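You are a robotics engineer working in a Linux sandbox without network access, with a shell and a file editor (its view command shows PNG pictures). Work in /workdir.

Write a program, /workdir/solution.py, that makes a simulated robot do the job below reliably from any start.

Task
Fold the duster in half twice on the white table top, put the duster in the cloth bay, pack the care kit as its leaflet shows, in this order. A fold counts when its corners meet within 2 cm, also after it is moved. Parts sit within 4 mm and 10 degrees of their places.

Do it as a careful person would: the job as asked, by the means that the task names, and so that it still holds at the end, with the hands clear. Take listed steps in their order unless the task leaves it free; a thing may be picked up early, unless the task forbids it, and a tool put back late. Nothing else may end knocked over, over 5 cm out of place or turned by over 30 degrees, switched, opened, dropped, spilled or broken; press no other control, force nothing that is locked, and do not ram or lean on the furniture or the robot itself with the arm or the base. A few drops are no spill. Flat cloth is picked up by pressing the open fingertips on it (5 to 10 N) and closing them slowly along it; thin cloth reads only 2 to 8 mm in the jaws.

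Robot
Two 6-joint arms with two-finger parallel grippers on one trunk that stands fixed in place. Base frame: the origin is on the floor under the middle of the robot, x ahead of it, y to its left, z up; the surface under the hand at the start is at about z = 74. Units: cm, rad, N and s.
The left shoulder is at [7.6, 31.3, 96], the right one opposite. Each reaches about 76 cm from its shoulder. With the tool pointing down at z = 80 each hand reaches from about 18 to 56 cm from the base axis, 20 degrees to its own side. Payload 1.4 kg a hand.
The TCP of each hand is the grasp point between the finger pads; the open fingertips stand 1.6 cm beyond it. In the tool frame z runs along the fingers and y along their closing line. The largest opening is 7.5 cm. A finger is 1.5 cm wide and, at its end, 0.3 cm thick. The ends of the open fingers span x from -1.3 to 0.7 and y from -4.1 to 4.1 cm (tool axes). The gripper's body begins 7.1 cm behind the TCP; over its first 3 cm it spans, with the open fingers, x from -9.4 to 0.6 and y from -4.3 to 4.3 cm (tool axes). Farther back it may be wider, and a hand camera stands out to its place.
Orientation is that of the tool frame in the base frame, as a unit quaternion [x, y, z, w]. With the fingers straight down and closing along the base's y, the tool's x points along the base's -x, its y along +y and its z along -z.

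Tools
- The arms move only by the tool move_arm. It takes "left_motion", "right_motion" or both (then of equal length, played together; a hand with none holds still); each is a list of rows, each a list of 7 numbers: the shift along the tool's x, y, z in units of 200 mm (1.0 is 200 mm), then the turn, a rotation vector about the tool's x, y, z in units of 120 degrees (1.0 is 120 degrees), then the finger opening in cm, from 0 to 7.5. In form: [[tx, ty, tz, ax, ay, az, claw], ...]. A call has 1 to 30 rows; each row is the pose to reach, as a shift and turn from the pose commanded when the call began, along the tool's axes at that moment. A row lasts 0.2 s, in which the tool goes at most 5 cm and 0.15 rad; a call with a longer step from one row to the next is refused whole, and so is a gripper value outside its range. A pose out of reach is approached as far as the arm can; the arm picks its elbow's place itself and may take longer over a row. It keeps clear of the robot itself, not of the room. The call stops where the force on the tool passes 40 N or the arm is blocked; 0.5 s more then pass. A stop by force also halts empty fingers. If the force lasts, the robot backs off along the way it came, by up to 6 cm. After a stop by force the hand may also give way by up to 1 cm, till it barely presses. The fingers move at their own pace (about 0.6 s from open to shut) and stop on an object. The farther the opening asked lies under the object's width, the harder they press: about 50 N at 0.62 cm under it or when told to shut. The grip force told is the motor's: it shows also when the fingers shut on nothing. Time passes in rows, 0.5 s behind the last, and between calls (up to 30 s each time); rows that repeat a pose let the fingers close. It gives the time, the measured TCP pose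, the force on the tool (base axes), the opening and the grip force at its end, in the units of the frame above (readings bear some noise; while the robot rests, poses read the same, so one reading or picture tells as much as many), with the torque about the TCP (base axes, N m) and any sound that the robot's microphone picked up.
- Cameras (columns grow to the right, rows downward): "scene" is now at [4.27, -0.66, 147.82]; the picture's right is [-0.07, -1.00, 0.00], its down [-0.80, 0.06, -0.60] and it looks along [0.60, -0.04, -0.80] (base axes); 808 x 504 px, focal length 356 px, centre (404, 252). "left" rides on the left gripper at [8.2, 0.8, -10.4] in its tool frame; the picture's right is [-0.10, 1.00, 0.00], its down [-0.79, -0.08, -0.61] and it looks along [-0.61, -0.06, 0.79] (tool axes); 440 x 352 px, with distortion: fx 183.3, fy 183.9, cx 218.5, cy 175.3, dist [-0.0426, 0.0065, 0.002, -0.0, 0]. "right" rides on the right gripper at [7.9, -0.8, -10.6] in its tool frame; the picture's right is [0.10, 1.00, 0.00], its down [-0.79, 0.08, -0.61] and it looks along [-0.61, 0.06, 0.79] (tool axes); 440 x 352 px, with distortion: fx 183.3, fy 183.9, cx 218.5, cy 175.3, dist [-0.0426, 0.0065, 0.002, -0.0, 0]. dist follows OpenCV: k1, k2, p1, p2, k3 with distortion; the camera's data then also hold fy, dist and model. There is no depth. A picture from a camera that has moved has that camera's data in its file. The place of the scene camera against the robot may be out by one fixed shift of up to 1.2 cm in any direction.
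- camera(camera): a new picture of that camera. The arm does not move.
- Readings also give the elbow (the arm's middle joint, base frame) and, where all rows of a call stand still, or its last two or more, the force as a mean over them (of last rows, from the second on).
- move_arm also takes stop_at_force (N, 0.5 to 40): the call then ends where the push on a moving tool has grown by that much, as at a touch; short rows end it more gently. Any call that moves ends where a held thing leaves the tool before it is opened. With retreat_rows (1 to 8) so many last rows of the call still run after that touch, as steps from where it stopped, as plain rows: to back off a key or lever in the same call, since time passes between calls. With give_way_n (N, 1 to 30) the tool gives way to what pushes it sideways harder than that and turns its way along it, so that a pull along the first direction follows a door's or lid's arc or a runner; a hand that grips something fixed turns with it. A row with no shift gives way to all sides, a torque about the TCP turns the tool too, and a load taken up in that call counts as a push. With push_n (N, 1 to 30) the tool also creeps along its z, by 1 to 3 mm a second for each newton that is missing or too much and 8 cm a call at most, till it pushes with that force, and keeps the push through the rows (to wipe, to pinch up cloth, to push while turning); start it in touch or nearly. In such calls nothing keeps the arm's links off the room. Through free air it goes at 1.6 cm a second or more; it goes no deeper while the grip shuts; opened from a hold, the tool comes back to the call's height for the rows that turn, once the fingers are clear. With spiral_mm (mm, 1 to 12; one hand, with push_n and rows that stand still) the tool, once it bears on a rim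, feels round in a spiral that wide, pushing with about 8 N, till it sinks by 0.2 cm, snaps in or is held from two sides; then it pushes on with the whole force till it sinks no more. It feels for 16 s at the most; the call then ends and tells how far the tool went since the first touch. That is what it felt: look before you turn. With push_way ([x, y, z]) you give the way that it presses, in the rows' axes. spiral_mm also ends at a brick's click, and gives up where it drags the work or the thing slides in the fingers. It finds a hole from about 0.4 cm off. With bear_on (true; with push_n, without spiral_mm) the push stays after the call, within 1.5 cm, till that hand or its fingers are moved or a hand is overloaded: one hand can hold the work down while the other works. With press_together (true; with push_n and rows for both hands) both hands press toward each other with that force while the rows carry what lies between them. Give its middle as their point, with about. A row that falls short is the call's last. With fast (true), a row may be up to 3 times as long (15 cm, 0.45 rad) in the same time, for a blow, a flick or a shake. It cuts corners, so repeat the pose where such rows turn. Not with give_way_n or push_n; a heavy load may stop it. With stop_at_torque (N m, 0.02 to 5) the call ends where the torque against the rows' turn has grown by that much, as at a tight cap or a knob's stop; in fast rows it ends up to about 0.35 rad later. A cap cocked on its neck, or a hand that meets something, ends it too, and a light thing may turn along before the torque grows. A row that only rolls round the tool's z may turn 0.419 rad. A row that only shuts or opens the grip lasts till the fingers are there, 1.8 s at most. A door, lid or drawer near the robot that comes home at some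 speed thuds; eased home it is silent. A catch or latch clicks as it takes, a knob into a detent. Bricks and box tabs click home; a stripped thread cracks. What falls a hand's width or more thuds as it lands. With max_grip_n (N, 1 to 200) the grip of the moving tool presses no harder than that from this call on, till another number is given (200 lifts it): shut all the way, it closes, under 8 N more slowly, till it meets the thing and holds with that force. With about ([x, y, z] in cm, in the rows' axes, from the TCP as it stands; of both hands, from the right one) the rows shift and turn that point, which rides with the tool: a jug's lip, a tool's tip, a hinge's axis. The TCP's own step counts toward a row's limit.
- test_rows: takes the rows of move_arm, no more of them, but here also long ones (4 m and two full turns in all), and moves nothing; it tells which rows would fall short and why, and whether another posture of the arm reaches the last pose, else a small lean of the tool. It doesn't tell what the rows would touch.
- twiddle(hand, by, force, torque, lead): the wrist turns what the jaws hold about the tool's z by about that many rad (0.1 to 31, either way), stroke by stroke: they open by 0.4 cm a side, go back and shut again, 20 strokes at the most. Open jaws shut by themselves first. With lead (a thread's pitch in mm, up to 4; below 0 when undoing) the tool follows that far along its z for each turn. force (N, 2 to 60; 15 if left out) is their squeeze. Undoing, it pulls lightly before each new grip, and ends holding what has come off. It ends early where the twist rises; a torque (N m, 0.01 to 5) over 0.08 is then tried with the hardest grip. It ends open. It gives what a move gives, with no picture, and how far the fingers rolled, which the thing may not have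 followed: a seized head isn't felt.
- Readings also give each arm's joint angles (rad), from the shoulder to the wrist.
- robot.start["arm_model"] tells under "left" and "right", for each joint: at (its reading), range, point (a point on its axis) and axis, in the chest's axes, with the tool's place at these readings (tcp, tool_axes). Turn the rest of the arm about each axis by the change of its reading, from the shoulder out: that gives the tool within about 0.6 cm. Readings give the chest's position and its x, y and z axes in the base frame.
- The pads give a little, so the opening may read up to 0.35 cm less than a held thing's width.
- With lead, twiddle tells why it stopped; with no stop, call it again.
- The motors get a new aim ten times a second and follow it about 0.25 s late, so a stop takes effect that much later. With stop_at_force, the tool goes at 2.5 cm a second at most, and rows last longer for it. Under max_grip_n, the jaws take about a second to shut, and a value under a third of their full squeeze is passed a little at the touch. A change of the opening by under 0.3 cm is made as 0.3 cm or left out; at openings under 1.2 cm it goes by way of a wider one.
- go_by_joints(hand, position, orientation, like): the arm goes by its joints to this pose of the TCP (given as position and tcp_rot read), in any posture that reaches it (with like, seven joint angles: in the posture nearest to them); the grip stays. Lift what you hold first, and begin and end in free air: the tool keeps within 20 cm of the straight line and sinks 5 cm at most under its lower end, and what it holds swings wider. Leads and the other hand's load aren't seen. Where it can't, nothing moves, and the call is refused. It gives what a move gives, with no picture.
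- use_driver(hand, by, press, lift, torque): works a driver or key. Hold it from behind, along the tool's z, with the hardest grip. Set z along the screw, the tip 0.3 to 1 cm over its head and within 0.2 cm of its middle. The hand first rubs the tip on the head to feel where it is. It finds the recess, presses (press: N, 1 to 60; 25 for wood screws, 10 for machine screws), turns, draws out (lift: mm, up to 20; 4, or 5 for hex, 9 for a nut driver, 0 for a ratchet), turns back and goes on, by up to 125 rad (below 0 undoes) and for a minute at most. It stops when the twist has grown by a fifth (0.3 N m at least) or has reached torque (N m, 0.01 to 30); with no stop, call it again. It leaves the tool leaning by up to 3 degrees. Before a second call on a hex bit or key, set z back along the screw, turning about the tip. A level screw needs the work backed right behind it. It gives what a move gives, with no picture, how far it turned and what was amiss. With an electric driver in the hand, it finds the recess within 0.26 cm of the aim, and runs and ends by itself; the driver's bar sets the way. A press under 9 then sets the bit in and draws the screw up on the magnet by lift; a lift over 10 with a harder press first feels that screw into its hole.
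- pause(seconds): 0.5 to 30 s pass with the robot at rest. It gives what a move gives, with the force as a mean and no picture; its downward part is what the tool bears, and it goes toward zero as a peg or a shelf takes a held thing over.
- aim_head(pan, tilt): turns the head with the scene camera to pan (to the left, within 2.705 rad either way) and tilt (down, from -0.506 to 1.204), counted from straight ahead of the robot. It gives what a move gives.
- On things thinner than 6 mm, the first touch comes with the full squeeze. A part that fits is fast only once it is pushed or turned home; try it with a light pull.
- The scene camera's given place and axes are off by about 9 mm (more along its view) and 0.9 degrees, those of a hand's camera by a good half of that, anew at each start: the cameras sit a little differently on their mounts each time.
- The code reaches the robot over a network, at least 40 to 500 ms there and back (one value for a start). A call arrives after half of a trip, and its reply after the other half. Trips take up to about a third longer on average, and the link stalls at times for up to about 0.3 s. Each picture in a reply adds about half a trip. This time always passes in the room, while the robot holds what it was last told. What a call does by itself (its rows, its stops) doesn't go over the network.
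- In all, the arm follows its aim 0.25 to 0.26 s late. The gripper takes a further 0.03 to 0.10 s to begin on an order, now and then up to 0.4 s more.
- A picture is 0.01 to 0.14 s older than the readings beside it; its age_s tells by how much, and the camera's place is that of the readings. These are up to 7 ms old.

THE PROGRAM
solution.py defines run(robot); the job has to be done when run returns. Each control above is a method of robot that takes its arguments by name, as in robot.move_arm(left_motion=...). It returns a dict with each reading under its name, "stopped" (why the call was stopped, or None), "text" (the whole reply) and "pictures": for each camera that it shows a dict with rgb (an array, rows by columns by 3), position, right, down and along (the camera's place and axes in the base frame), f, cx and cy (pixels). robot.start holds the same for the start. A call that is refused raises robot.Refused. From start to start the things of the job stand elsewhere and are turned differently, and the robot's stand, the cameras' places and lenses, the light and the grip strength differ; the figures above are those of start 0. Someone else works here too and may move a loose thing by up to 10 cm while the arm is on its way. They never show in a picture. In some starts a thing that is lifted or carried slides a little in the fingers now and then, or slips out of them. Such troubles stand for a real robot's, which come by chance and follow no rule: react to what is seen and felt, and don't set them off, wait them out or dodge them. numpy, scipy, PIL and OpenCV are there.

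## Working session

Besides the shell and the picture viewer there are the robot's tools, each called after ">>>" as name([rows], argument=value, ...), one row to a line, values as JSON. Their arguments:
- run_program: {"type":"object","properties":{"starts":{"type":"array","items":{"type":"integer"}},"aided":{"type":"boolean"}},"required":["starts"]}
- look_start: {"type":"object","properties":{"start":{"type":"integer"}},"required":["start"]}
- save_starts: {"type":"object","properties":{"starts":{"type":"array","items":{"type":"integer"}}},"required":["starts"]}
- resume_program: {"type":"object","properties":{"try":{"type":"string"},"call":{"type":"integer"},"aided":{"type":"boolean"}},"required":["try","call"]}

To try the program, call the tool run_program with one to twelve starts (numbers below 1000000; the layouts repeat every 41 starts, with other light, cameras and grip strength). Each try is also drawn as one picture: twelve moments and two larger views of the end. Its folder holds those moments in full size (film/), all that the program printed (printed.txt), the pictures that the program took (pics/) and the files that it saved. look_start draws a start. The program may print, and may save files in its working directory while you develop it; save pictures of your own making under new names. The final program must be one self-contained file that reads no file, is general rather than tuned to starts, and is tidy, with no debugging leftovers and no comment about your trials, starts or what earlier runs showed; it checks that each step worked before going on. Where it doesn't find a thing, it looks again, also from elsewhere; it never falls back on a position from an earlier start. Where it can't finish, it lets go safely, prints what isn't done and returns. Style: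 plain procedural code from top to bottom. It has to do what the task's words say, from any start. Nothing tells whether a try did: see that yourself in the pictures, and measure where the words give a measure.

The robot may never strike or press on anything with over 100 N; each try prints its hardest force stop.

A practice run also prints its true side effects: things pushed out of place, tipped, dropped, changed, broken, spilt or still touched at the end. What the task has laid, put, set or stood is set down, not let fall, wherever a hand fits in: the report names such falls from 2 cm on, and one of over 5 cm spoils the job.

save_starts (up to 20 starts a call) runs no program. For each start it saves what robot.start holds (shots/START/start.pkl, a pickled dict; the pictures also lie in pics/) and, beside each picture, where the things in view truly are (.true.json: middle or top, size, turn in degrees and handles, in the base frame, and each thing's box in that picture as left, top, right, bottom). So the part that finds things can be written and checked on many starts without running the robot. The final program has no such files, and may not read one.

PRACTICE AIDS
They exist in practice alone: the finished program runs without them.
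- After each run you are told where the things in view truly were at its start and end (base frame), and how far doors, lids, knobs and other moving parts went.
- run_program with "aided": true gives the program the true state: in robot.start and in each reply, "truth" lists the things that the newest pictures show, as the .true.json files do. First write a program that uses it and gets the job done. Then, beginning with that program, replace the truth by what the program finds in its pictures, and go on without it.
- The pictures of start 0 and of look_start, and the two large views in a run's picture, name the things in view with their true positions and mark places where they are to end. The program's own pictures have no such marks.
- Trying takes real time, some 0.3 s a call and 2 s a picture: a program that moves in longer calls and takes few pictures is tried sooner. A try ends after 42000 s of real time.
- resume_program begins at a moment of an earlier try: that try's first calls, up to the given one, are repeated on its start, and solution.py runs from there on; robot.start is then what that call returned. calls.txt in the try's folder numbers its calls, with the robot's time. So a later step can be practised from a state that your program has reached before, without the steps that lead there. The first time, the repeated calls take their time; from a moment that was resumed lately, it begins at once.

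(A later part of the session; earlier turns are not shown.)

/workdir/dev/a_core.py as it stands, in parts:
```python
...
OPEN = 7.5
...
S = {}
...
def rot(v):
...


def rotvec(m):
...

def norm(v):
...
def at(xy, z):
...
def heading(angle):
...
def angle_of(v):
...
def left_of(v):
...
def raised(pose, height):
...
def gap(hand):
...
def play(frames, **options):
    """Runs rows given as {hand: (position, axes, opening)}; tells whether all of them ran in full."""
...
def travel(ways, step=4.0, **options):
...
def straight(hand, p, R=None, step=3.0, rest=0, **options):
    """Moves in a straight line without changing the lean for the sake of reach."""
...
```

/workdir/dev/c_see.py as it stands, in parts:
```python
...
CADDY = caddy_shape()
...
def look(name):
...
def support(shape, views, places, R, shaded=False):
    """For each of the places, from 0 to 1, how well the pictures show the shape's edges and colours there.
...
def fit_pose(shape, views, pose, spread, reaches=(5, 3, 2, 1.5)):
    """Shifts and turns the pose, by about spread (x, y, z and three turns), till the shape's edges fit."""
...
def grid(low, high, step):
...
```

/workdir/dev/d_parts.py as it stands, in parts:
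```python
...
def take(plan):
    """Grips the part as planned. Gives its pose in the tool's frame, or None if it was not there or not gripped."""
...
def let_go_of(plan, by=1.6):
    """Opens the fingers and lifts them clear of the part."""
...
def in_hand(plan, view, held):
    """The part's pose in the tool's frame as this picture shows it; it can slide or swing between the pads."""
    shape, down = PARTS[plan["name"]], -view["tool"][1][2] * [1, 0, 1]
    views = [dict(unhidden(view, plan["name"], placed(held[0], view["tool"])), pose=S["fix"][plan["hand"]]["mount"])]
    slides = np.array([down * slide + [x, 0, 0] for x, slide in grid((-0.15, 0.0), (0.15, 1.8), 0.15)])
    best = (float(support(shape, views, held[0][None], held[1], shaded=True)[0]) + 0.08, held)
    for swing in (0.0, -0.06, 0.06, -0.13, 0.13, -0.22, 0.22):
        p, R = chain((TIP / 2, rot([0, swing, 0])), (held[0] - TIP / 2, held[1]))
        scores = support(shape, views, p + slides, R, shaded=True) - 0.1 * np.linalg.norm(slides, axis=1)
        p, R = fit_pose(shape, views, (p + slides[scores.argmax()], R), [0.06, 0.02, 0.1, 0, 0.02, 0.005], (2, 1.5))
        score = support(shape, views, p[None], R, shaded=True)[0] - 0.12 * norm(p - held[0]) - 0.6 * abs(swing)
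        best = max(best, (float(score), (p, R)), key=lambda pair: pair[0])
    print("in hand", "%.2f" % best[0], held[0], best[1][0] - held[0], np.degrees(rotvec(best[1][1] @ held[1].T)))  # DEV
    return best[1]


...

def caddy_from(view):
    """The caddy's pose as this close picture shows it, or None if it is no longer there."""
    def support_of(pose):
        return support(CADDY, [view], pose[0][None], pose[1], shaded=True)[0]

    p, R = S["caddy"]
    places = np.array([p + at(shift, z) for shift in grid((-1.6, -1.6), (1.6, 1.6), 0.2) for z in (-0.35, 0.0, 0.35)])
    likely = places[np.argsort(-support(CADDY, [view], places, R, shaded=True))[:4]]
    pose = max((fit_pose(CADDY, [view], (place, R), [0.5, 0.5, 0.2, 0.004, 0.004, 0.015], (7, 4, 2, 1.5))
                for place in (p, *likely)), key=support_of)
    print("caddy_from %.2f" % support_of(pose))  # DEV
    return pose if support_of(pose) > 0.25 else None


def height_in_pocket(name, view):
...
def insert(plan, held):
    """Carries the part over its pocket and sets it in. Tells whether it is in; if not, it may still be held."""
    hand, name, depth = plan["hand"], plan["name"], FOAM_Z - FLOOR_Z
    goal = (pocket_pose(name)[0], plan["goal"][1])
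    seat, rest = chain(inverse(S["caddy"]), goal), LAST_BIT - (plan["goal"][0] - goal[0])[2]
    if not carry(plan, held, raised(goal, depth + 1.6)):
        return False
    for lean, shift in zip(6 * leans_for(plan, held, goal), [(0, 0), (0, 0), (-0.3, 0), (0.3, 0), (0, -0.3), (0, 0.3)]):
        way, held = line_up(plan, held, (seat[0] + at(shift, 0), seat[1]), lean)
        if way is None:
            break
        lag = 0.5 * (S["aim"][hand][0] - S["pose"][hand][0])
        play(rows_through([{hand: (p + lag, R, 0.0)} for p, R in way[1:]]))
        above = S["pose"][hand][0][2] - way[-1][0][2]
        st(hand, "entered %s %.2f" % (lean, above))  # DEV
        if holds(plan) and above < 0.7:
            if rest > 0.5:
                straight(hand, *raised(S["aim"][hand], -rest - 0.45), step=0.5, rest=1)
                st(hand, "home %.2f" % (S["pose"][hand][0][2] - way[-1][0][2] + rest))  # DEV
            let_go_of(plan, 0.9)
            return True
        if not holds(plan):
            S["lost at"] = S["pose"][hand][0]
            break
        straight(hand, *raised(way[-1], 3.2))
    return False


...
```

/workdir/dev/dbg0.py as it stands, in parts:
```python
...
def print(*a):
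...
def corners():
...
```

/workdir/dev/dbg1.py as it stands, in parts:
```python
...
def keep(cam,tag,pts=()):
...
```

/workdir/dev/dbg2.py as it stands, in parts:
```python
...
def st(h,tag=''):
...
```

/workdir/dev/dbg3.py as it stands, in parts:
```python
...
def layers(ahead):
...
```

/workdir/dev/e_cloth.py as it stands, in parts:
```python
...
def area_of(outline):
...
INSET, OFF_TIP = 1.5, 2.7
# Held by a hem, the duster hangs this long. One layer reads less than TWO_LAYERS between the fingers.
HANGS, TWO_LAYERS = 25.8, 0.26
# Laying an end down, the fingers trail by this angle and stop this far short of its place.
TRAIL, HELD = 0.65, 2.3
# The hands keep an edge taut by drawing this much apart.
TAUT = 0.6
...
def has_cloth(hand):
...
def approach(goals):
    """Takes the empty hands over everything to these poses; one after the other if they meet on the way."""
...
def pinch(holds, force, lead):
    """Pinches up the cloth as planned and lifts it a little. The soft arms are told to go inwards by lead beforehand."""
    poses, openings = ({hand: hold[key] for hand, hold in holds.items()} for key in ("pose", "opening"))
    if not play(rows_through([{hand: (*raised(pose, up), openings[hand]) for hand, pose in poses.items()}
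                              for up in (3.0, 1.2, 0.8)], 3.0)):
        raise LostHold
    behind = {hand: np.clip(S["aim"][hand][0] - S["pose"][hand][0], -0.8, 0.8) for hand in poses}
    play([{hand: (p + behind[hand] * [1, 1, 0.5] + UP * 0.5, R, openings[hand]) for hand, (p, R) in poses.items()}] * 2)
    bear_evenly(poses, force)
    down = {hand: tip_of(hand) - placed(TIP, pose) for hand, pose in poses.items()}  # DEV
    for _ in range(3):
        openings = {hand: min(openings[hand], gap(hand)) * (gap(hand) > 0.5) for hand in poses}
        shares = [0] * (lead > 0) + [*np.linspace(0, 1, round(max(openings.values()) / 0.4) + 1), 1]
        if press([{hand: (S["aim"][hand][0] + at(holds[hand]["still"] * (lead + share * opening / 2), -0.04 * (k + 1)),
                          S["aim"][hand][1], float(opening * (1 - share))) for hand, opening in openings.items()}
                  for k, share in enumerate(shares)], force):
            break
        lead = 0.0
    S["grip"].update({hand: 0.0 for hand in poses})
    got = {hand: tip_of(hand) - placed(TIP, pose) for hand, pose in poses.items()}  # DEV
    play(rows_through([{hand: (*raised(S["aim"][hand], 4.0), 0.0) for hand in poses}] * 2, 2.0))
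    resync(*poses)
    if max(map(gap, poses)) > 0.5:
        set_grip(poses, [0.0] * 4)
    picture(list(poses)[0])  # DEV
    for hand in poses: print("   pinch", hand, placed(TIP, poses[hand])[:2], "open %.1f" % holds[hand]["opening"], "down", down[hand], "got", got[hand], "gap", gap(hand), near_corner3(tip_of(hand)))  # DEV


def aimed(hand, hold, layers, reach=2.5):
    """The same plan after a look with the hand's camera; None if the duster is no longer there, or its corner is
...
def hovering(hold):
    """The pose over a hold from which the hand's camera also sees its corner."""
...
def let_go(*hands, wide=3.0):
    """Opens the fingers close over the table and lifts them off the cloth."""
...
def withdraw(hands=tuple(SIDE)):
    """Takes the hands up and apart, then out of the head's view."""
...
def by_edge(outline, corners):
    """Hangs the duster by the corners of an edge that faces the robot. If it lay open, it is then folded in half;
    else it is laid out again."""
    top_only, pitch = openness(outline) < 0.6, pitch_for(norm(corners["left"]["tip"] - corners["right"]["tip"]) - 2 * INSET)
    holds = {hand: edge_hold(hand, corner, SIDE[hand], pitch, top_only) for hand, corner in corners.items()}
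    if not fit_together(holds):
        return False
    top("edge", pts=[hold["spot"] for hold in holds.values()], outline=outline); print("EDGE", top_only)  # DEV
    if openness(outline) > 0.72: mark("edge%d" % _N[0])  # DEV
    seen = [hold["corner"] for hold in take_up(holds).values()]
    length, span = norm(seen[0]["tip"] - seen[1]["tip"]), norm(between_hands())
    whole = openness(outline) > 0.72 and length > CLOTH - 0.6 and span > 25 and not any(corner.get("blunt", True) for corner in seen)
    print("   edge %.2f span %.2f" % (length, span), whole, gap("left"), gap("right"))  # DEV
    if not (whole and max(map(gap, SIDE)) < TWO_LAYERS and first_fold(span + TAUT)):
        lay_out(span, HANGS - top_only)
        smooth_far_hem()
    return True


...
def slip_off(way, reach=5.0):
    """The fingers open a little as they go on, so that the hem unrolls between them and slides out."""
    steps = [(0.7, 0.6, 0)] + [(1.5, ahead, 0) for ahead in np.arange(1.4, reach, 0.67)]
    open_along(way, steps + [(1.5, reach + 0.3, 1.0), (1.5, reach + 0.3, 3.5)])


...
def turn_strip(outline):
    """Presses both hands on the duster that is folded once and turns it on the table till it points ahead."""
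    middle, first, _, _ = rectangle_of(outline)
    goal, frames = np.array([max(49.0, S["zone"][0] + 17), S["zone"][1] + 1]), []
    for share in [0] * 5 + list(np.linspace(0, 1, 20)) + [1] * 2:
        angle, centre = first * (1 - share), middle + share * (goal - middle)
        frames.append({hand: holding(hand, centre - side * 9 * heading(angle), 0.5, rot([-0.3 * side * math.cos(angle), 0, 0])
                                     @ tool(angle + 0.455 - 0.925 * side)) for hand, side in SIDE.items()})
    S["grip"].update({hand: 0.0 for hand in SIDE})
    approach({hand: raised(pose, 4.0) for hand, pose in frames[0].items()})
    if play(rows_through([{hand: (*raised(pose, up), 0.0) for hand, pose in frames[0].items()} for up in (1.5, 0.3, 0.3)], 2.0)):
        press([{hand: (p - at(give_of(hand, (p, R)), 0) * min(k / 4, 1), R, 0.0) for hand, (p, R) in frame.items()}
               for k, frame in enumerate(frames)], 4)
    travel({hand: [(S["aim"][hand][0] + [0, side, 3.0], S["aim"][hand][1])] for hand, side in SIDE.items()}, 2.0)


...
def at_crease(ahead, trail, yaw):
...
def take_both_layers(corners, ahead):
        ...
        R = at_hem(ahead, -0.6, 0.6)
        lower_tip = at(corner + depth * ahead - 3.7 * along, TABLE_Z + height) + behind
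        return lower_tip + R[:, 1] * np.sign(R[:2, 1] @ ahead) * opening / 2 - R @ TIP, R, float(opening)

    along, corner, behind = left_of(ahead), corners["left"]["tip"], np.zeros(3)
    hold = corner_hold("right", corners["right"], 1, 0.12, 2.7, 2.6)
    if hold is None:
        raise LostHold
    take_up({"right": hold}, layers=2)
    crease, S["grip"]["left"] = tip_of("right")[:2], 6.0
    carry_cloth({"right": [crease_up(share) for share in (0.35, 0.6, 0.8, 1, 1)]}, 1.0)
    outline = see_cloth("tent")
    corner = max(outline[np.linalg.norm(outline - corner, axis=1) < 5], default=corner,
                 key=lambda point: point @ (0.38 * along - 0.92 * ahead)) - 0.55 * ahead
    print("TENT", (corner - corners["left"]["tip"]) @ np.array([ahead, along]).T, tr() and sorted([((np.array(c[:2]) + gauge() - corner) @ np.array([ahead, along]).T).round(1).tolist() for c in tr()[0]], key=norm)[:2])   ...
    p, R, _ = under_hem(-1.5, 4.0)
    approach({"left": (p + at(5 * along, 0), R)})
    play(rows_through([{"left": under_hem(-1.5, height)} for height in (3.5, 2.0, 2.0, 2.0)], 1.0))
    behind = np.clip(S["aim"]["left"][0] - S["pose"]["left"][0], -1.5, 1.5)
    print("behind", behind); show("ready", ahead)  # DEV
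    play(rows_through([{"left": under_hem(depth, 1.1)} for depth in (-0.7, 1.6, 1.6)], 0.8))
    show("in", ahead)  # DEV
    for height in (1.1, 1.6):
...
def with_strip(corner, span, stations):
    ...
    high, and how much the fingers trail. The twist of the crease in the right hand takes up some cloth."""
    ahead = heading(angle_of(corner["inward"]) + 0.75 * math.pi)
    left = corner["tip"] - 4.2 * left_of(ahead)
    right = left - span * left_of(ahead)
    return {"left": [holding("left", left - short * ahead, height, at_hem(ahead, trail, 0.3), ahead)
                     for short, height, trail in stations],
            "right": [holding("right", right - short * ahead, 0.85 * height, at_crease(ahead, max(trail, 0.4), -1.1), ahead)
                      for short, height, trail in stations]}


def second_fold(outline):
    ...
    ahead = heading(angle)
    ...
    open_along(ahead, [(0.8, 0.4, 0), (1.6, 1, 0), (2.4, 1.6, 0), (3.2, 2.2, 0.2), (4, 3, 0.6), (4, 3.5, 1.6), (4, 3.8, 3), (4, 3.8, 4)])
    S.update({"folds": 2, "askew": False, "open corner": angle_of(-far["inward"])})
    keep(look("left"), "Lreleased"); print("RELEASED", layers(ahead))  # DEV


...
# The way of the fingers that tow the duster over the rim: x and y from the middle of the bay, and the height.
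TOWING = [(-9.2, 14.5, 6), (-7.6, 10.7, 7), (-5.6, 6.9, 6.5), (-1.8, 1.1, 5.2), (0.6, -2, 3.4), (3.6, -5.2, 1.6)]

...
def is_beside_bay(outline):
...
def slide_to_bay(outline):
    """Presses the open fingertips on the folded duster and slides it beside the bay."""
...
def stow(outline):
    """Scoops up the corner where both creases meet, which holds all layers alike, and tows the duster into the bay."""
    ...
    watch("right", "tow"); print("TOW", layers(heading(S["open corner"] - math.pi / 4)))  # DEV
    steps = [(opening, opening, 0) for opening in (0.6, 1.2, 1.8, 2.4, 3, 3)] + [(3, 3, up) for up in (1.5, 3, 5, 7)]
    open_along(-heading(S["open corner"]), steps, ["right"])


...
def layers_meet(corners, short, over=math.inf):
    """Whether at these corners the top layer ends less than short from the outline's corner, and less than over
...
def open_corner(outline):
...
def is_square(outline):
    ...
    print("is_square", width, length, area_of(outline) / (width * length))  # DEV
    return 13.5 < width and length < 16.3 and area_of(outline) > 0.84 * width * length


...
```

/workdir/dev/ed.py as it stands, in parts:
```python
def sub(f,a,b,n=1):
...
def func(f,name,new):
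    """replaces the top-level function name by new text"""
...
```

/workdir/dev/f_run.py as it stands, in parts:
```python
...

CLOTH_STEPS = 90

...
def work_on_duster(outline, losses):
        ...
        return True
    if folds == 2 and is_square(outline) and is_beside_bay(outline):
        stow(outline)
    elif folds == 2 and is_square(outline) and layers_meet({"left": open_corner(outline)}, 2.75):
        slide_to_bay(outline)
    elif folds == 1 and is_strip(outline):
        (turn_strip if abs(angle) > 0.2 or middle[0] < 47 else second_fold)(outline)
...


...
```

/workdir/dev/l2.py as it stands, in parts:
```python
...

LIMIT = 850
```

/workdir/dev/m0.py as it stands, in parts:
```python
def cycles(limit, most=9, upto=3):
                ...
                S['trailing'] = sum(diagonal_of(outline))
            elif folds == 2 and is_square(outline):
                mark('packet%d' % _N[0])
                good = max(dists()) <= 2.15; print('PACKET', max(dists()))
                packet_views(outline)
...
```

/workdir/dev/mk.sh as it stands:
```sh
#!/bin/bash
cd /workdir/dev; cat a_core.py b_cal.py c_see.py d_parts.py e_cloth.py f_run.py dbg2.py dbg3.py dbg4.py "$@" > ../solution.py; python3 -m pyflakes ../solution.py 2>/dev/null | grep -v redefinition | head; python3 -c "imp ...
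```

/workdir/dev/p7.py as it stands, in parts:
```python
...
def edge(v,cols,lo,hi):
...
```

```bash
cd /workdir/dev; grep -h " home " ../runs/18[45]*/log.txt | awk '{print $3}' | sort -n | tr '\n' ' '; echo; cat > /tmp/e.py <<'EOF'
from ed import *
E, D, F = 'e_cloth.py', 'd_parts.py', 'f_run.py'
# packing
sub(D, "grid((-0.15, 0.0), (0.15, 1.8), 0.15)", "grid((-0.15, -1.2), (0.15, 1.8), 0.15)")
func(D, 'caddy_from', '''def caddy_from(view):
    """The caddy's pose as this close picture shows it, or None if it is no longer there."""
    def support_of(pose):
        off = np.append(rotvec(pose[1] @ R.T), pose[0][2] - p[2])
        return support(CADDY, [view], pose[0][None], pose[1], shaded=True)[0] * all(np.abs(off) < [0.06, 0.06, 0.1, 0.9])

    p, R = S["caddy"]
    places = np.array([p + at(shift, z) for shift in grid((-1.6, -1.6), (1.6, 1.6), 0.2) for z in (-0.35, 0.0, 0.35)])
    likely = places[np.argsort(-support(CADDY, [view], places, R, shaded=True))[:4]]
    pose = max((fit_pose(CADDY, [view], (place, R), [0.5, 0.5, 0.2, 0.004, 0.004, 0.015], (7, 4, 2, 1.5))
                for place in (p, *likely)), key=support_of)
    print("caddy_from %.2f" % support_of(pose), np.append(rotvec(pose[1] @ R.T), pose[0][2] - p[2]).round(3).tolist())  # DEV
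    return pose if support_of(pose) > 0.25 else None
''')
sub(D, '''        if holds(plan) and above < 0.7:
            if rest > 0.5:
                straight(hand, *raised(S["aim"][hand], -rest - 0.45), step=0.5, rest=1)
                st(hand, "home %.2f" % (S["pose"][hand][0][2] - way[-1][0][2] + rest))  # DEV
            let_go_of(plan, 0.9)
''', '''        if holds(plan) and above < 0.7 and rest > 0.5:
            straight(hand, *raised(S["aim"][hand], -rest - 0.45), step=0.5, rest=1)
            above = S["pose"][hand][0][2] - way[-1][0][2] + rest - 0.3
            st(hand, "home %.2f" % (above + 0.3))  # DEV
        if holds(plan) and above < 0.7:
            let_go_of(plan, 0.9)
''')
# crease scoop
sub(E, '''    """Pinches up the cloth as planned and lifts it a little. The soft arms are told to go inwards by lead beforehand."""''',
 '''    """Pinches up the cloth as planned and lifts it a little. A fingertip sticks on the table, so the soft arms can be
    told to go inwards by lead beforehand, and to lean that way."""''')
sub(E, '''                          S["aim"][hand][1], float(opening * (1 - share))) for hand, opening in openings.items()}
                  for k, share in enumerate(shares)], force):''',
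'''                          rot(at(0.01 * lead * left_of(holds[hand]["still"]), 0)) @ S["aim"][hand][1],
                          float(opening * (1 - share))) for hand, opening in openings.items()}
                  for k, share in enumerate(shares)], force):''')
sub(E, "shares = [0] * (lead > 0) +", "shares = [0, 0] * (lead > 0) +")
func(E, 'take_up', '''def next_try(hold, layers, too_thick):
    """The plan after a pinch that got nothing: it reaches farther in; or that got too much: it moves along the edge."""
    if too_thick:
        return dict(hold, opening=hold["opening"] - 0.5, spot=hold["spot"] + 2 * heading(hold["yaws"][0]))
    more, steady = (0.8, 0.5) if layers == 1 else (0.1 * layers, 1.0)
    return dict(hold, opening=min(OPEN, hold["opening"] + more), spot=hold["spot"] + more / 2 * hold["still"],
                still=steady * hold["still"])


def take_up(holds, force=6, layers=1):
    """The hands go to their holds and pinch up the duster, trying again where they get nothing, or more than the top
    layer that they were meant to take. Gives the holds taken."""
    S["grip"].update({hand: hold["opening"] for hand, hold in holds.items()})
    approach({hand: hovering(hold) for hand, hold in holds.items()})
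    hands = list(holds)
    for tries in range(3 + 2 * (layers > 1)):
        holds = dict(holds, **{hand: aimed(hand, holds[hand], layers) for hand in hands})
        if not all(holds.values()):
            break
        pinch({hand: holds[hand] for hand in hands}, force, 1.6 * (layers == 2))
        too_thick = [hand for hand in hands if tries < 2 and holds[hand]["corner"] and not holds[hand]["still"].any()
                     and gap(hand) > TOP_LAYER]
        if too_thick:
            print("   too thick", too_thick)  # DEV
            travel({hand: [raised(S["aim"][hand], -1.8)] for hand in too_thick}, 1.0)
            let_go(*too_thick, wide=4.0)
        hands = [hand for hand in holds if not has_cloth(hand) or gap(hand) < 0.12 * (layers > 1)]
        if not hands:
            return holds
        holds.update({hand: next_try(holds[hand], layers, hand in too_thick) for hand in hands})
        play([{hand: (*hovering(holds[hand]), holds[hand]["opening"]) for hand in hands}] * 3)
    raise LostHold
''')
sub(E, '''# Held by a hem, the duster hangs this long. One layer reads less than TWO_LAYERS between the fingers.
HANGS, TWO_LAYERS = 25.8, 0.26
''', '''# Held by a hem, the duster hangs this long.
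HANGS = 25.8
# One layer reads less than this between the fingers when it is pinched from above, and when it is scooped.
TOP_LAYER, ONE_LAYER = 0.225, 0.26
''')
sub(E, "< TWO_LAYERS and first_fold", "< ONE_LAYER and first_fold")
sub(E, "steps + [(1.5, reach + 0.3, 1.0), (1.5, reach + 0.3, 3.5)])", "steps + [(3.0, reach + 0.3, 1.0), (4.5, reach + 0.3, 3.5)])")
# turn
sub(E, '''S["zone"][0] + 17), S["zone"][1] + 1]), []''', '''S["zone"][0] + 17), -1.5]), []''')
sub(E, "angle, centre = first * (1 - share), middle", "angle, centre = first - share * (first + 0.08 * np.sign(first)), middle")
sub(E, '''    take_up({"right": hold}, layers=2)
''', '''    corner = corner + take_up({"right": hold}, layers=2)["right"]["corner"]["tip"] - corners["right"]["tip"]
''')
sub(E, '''    corner = max(outline[np.linalg.norm(outline - corner, axis=1) < 5], default=corner,
                 key=lambda point: point @ (0.38 * along - 0.92 * ahead)) - 0.55 * ahead
''', '''    moved = max(outline[np.linalg.norm(outline - corner, axis=1) < 5], default=corner,
                key=lambda point: point @ (0.38 * along - 0.92 * ahead)) - corner
    corner = corner + along * (moved @ along) + ahead * np.clip(moved @ ahead - 0.55, -2.0, 0.6)
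''')
sub(E, '''    ahead = heading(angle_of(corner["inward"]) + 0.75 * math.pi)
    left = corner["tip"]''', '''    ahead = heading(angle_of(corner["inward"]) + 0.75 * math.pi)
    twist = max(-1.1, -1.2 - angle_of(ahead))
    left = corner["tip"]''')
sub(E, "at_crease(ahead, max(trail, 0.4), -1.1)", "at_crease(ahead, max(trail, 0.4), twist)")
sub(E, '''    S.update({"folds": 2, "askew": False, "open corner": angle_of(-far["inward"])})
    keep(look("left"), "Lreleased"); print("RELEASED", layers(ahead))  # DEV
''', '''    S.update({"folds": 2, "open corner": angle_of(-far["inward"])})
    keep(look("left"), "Lreleased"); print("RELEASED", layers(ahead))  # DEV
    withdraw(["right"])
    S["askew"] = not layers_meet({"left": far}, 2.1, 2.2)
''')
sub(E, "(0.6, -2, 3.4), (3.6, -5.2, 1.6)]", "(1.2, -2.2, 3.4), (5.5, -5.9, 1.6)]")
sub(E, "for opening in (0.6, 1.2, 1.8, 2.4, 3, 3)] + [(3, 3, up)", "for opening in (0.6, 1.2, 1.8, 2.4, 3, 3)] + [(3, 2.4, up)")
sub(E, "steps = [(opening, opening, 0) for", "steps = [(opening, 0.8 * opening, 0) for")
sub(E, "return 13.5 < width and length < 16.3 and area_of(outline) > 0.84 * width * length", "return 13.2 < width and length < 17 and area_of(outline) > 0.77 * width * length")
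sub(F, '''    if folds == 2 and is_square(outline) and is_beside_bay(outline):
        stow(outline)
    elif folds == 2 and is_square(outline) and layers_meet({"left": open_corner(outline)}, 2.75):
        slide_to_bay(outline)
''', '''    if folds == 2 and is_square(outline):
        (stow if is_beside_bay(outline) else slide_to_bay)(outline)
''')
sub(F, "CLOTH_STEPS = 90", "CLOTH_STEPS = 120")
sub('l2.py', 'LIMIT = 850', 'LIMIT = 1150')
EOF
mkdir -p v19; cp a_core.py b_cal.py c_see.py d_parts.py e_cloth.py f_run.py v19/; PYTHONPATH=. python3 /tmp/e.py; ./mk.sh l2.py; cat t14.py; time python3 t14.py 2>&1 | tail -30
```

```text
-0.27 -0.22 -0.20 -0.18 -0.18 -0.17 -0.15 -0.15 -0.14 -0.14 -0.13 -0.13 -0.13 -0.12 -0.11 -0.11 -0.11 -0.11 -0.10 -0.10 -0.10 -0.10 -0.10 -0.09 -0.08 -0.08 -0.08 -0.08 -0.08 -0.07 -0.07 -0.07 -0.07 -0.07 -0.06 -0.06 -0.06 -0.06 -0.06 -0.05 -0.05 -0.05 -0.05 -0.05 -0.05 -0.04 -0.04 -0.04 -0.04 -0.04 -0.04 -0.03 -0.03 -0.03 -0.03 -0.03 -0.03 -0.02 -0.02 -0.01 -0.00 -0.00 0.02 0.02 0.03 0.04 0.04 0.04 0.05 0.05 0.05 0.05 0.05 0.06 0.06 0.06 0.06 0.06 0.06 0.06 0.07 0.07 0.08 0.08 0.08 0.08 0.10 0.10 0.10 0.11 0.11 0.11 0.11 0.12 0.12 0.12 0.13 0.13 0.13 0.13 0.13 0.13 0.14 0.14 0.15 0.15 0.15 0.15 0.16 0.16 0.16 0.16 0.17 0.18 0.18 0.19 0.19 0.20 0.20 0.20 0.20 0.20 0.20 0.21 0.23 0.23 0.23 0.23 0.24 0.24 0.25 0.25 0.26 0.26 0.27 0.28 0.28 0.30 0.30 0.31 0.32 0.33 0.33 0.34 0.35 0.35 0.35 0.36 0.38 0.40 0.41 0.41 0.41 0.42 0.46 0.46 0.47 0.50 0.50 0.51 0.53 0.54 0.55 0.57 0.65 0.66 0.71 0.72 0.75 0.92 1.02 1.10 1.31 
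from mock import *
M=load('128_start14','half'); S=M.S; M.print=lambda *a:None
M.layers_meet=lambda c,*a:M.corner_views(c) and True; M.top=lambda *a,**k:None; M.mark=lambda t:None
M.show=M.watch=M.patted=lambda *a,**k:None
S.update({'dice': np.random.default_rng(0), 'askew': False, 'folds': 0, 'chance': 0.0, 'last step': '', 'trailing': S['zone']})
z=S['zone']; M.tr=lambda:([[0,0,74],[1,0,74],[0,1,74],[0,0,74.2]],1,1)
def step(*a):
    M.withdraw(); t=S['robot'].t; r=M.work_on_duster(outline_of(M,*a),0); print(a[1:],r,S['last step'],S['folds'],round(S['robot'].t-t))
M.see_cloth=lambda tag='':outline_of(M,z+[12,0],1.4,30,10)
step(z+[14,0],1.5,20,10)
step(z+[18,0],0.8,22,22)
step(z+[12,0],1.57,29,20)
step(z+[16,0],1.57,29,28.8)
step(np.array([36,0.5]),1.57,29,14.5)
step(np.array([49,0.5]),0,29,14.5)
step(np.array([36,0.5]),0,14.6,14.5)
step(M.beside_bay(),0,14.6,14.5)
step(M.placed(np.array([M.BAY_X,0,0]),S['caddy'])[:2],0,14.6,14.5)
S['folds']=1; S['askew']=True
step(np.array([36,0.5]),1.57,29,14.5)
(1.5, 20, 10) False by_point 0 57
(0.8, 22, 22) False by_corner 0 28
(1.57, 29, 20) False by_edge 0 45
(1.57, 29, 28.8) False by_edge 1 56
(1.57, 29, 14.5) False by_edge 1 17
(0, 29, 14.5) False by_edge 2 57
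(0, 14.6, 14.5) False by_edge 2 17
(0, 14.6, 14.5) False by_edge 3 26
(0, 14.6, 14.5) True by_edge 3 3
(1.57, 29, 14.5) False by_edge 0 44
real	0m3.834s
user	0m3.220s
sys	0m0.311s
```

```bash
cd /workdir/runs; for b in 165 184 185; do ls -d ${b}_* | sed 's/.*start//' | sort -n | tr '\n' ' '; echo; done; ls -d 1[5-8]* | cut -d_ -f1 | uniq -c | awk '$1>3' | tr '\n' ' '
```

```text
1 3 5 7 9 12 15 19 22 25 27 30 
0 2 4 6 8 10 12 15 19 22 25 28 
1 3 5 7 9 11 13 14 16 17 18 20 
     12 163      12 164      12 165      12 184      12 185 
```

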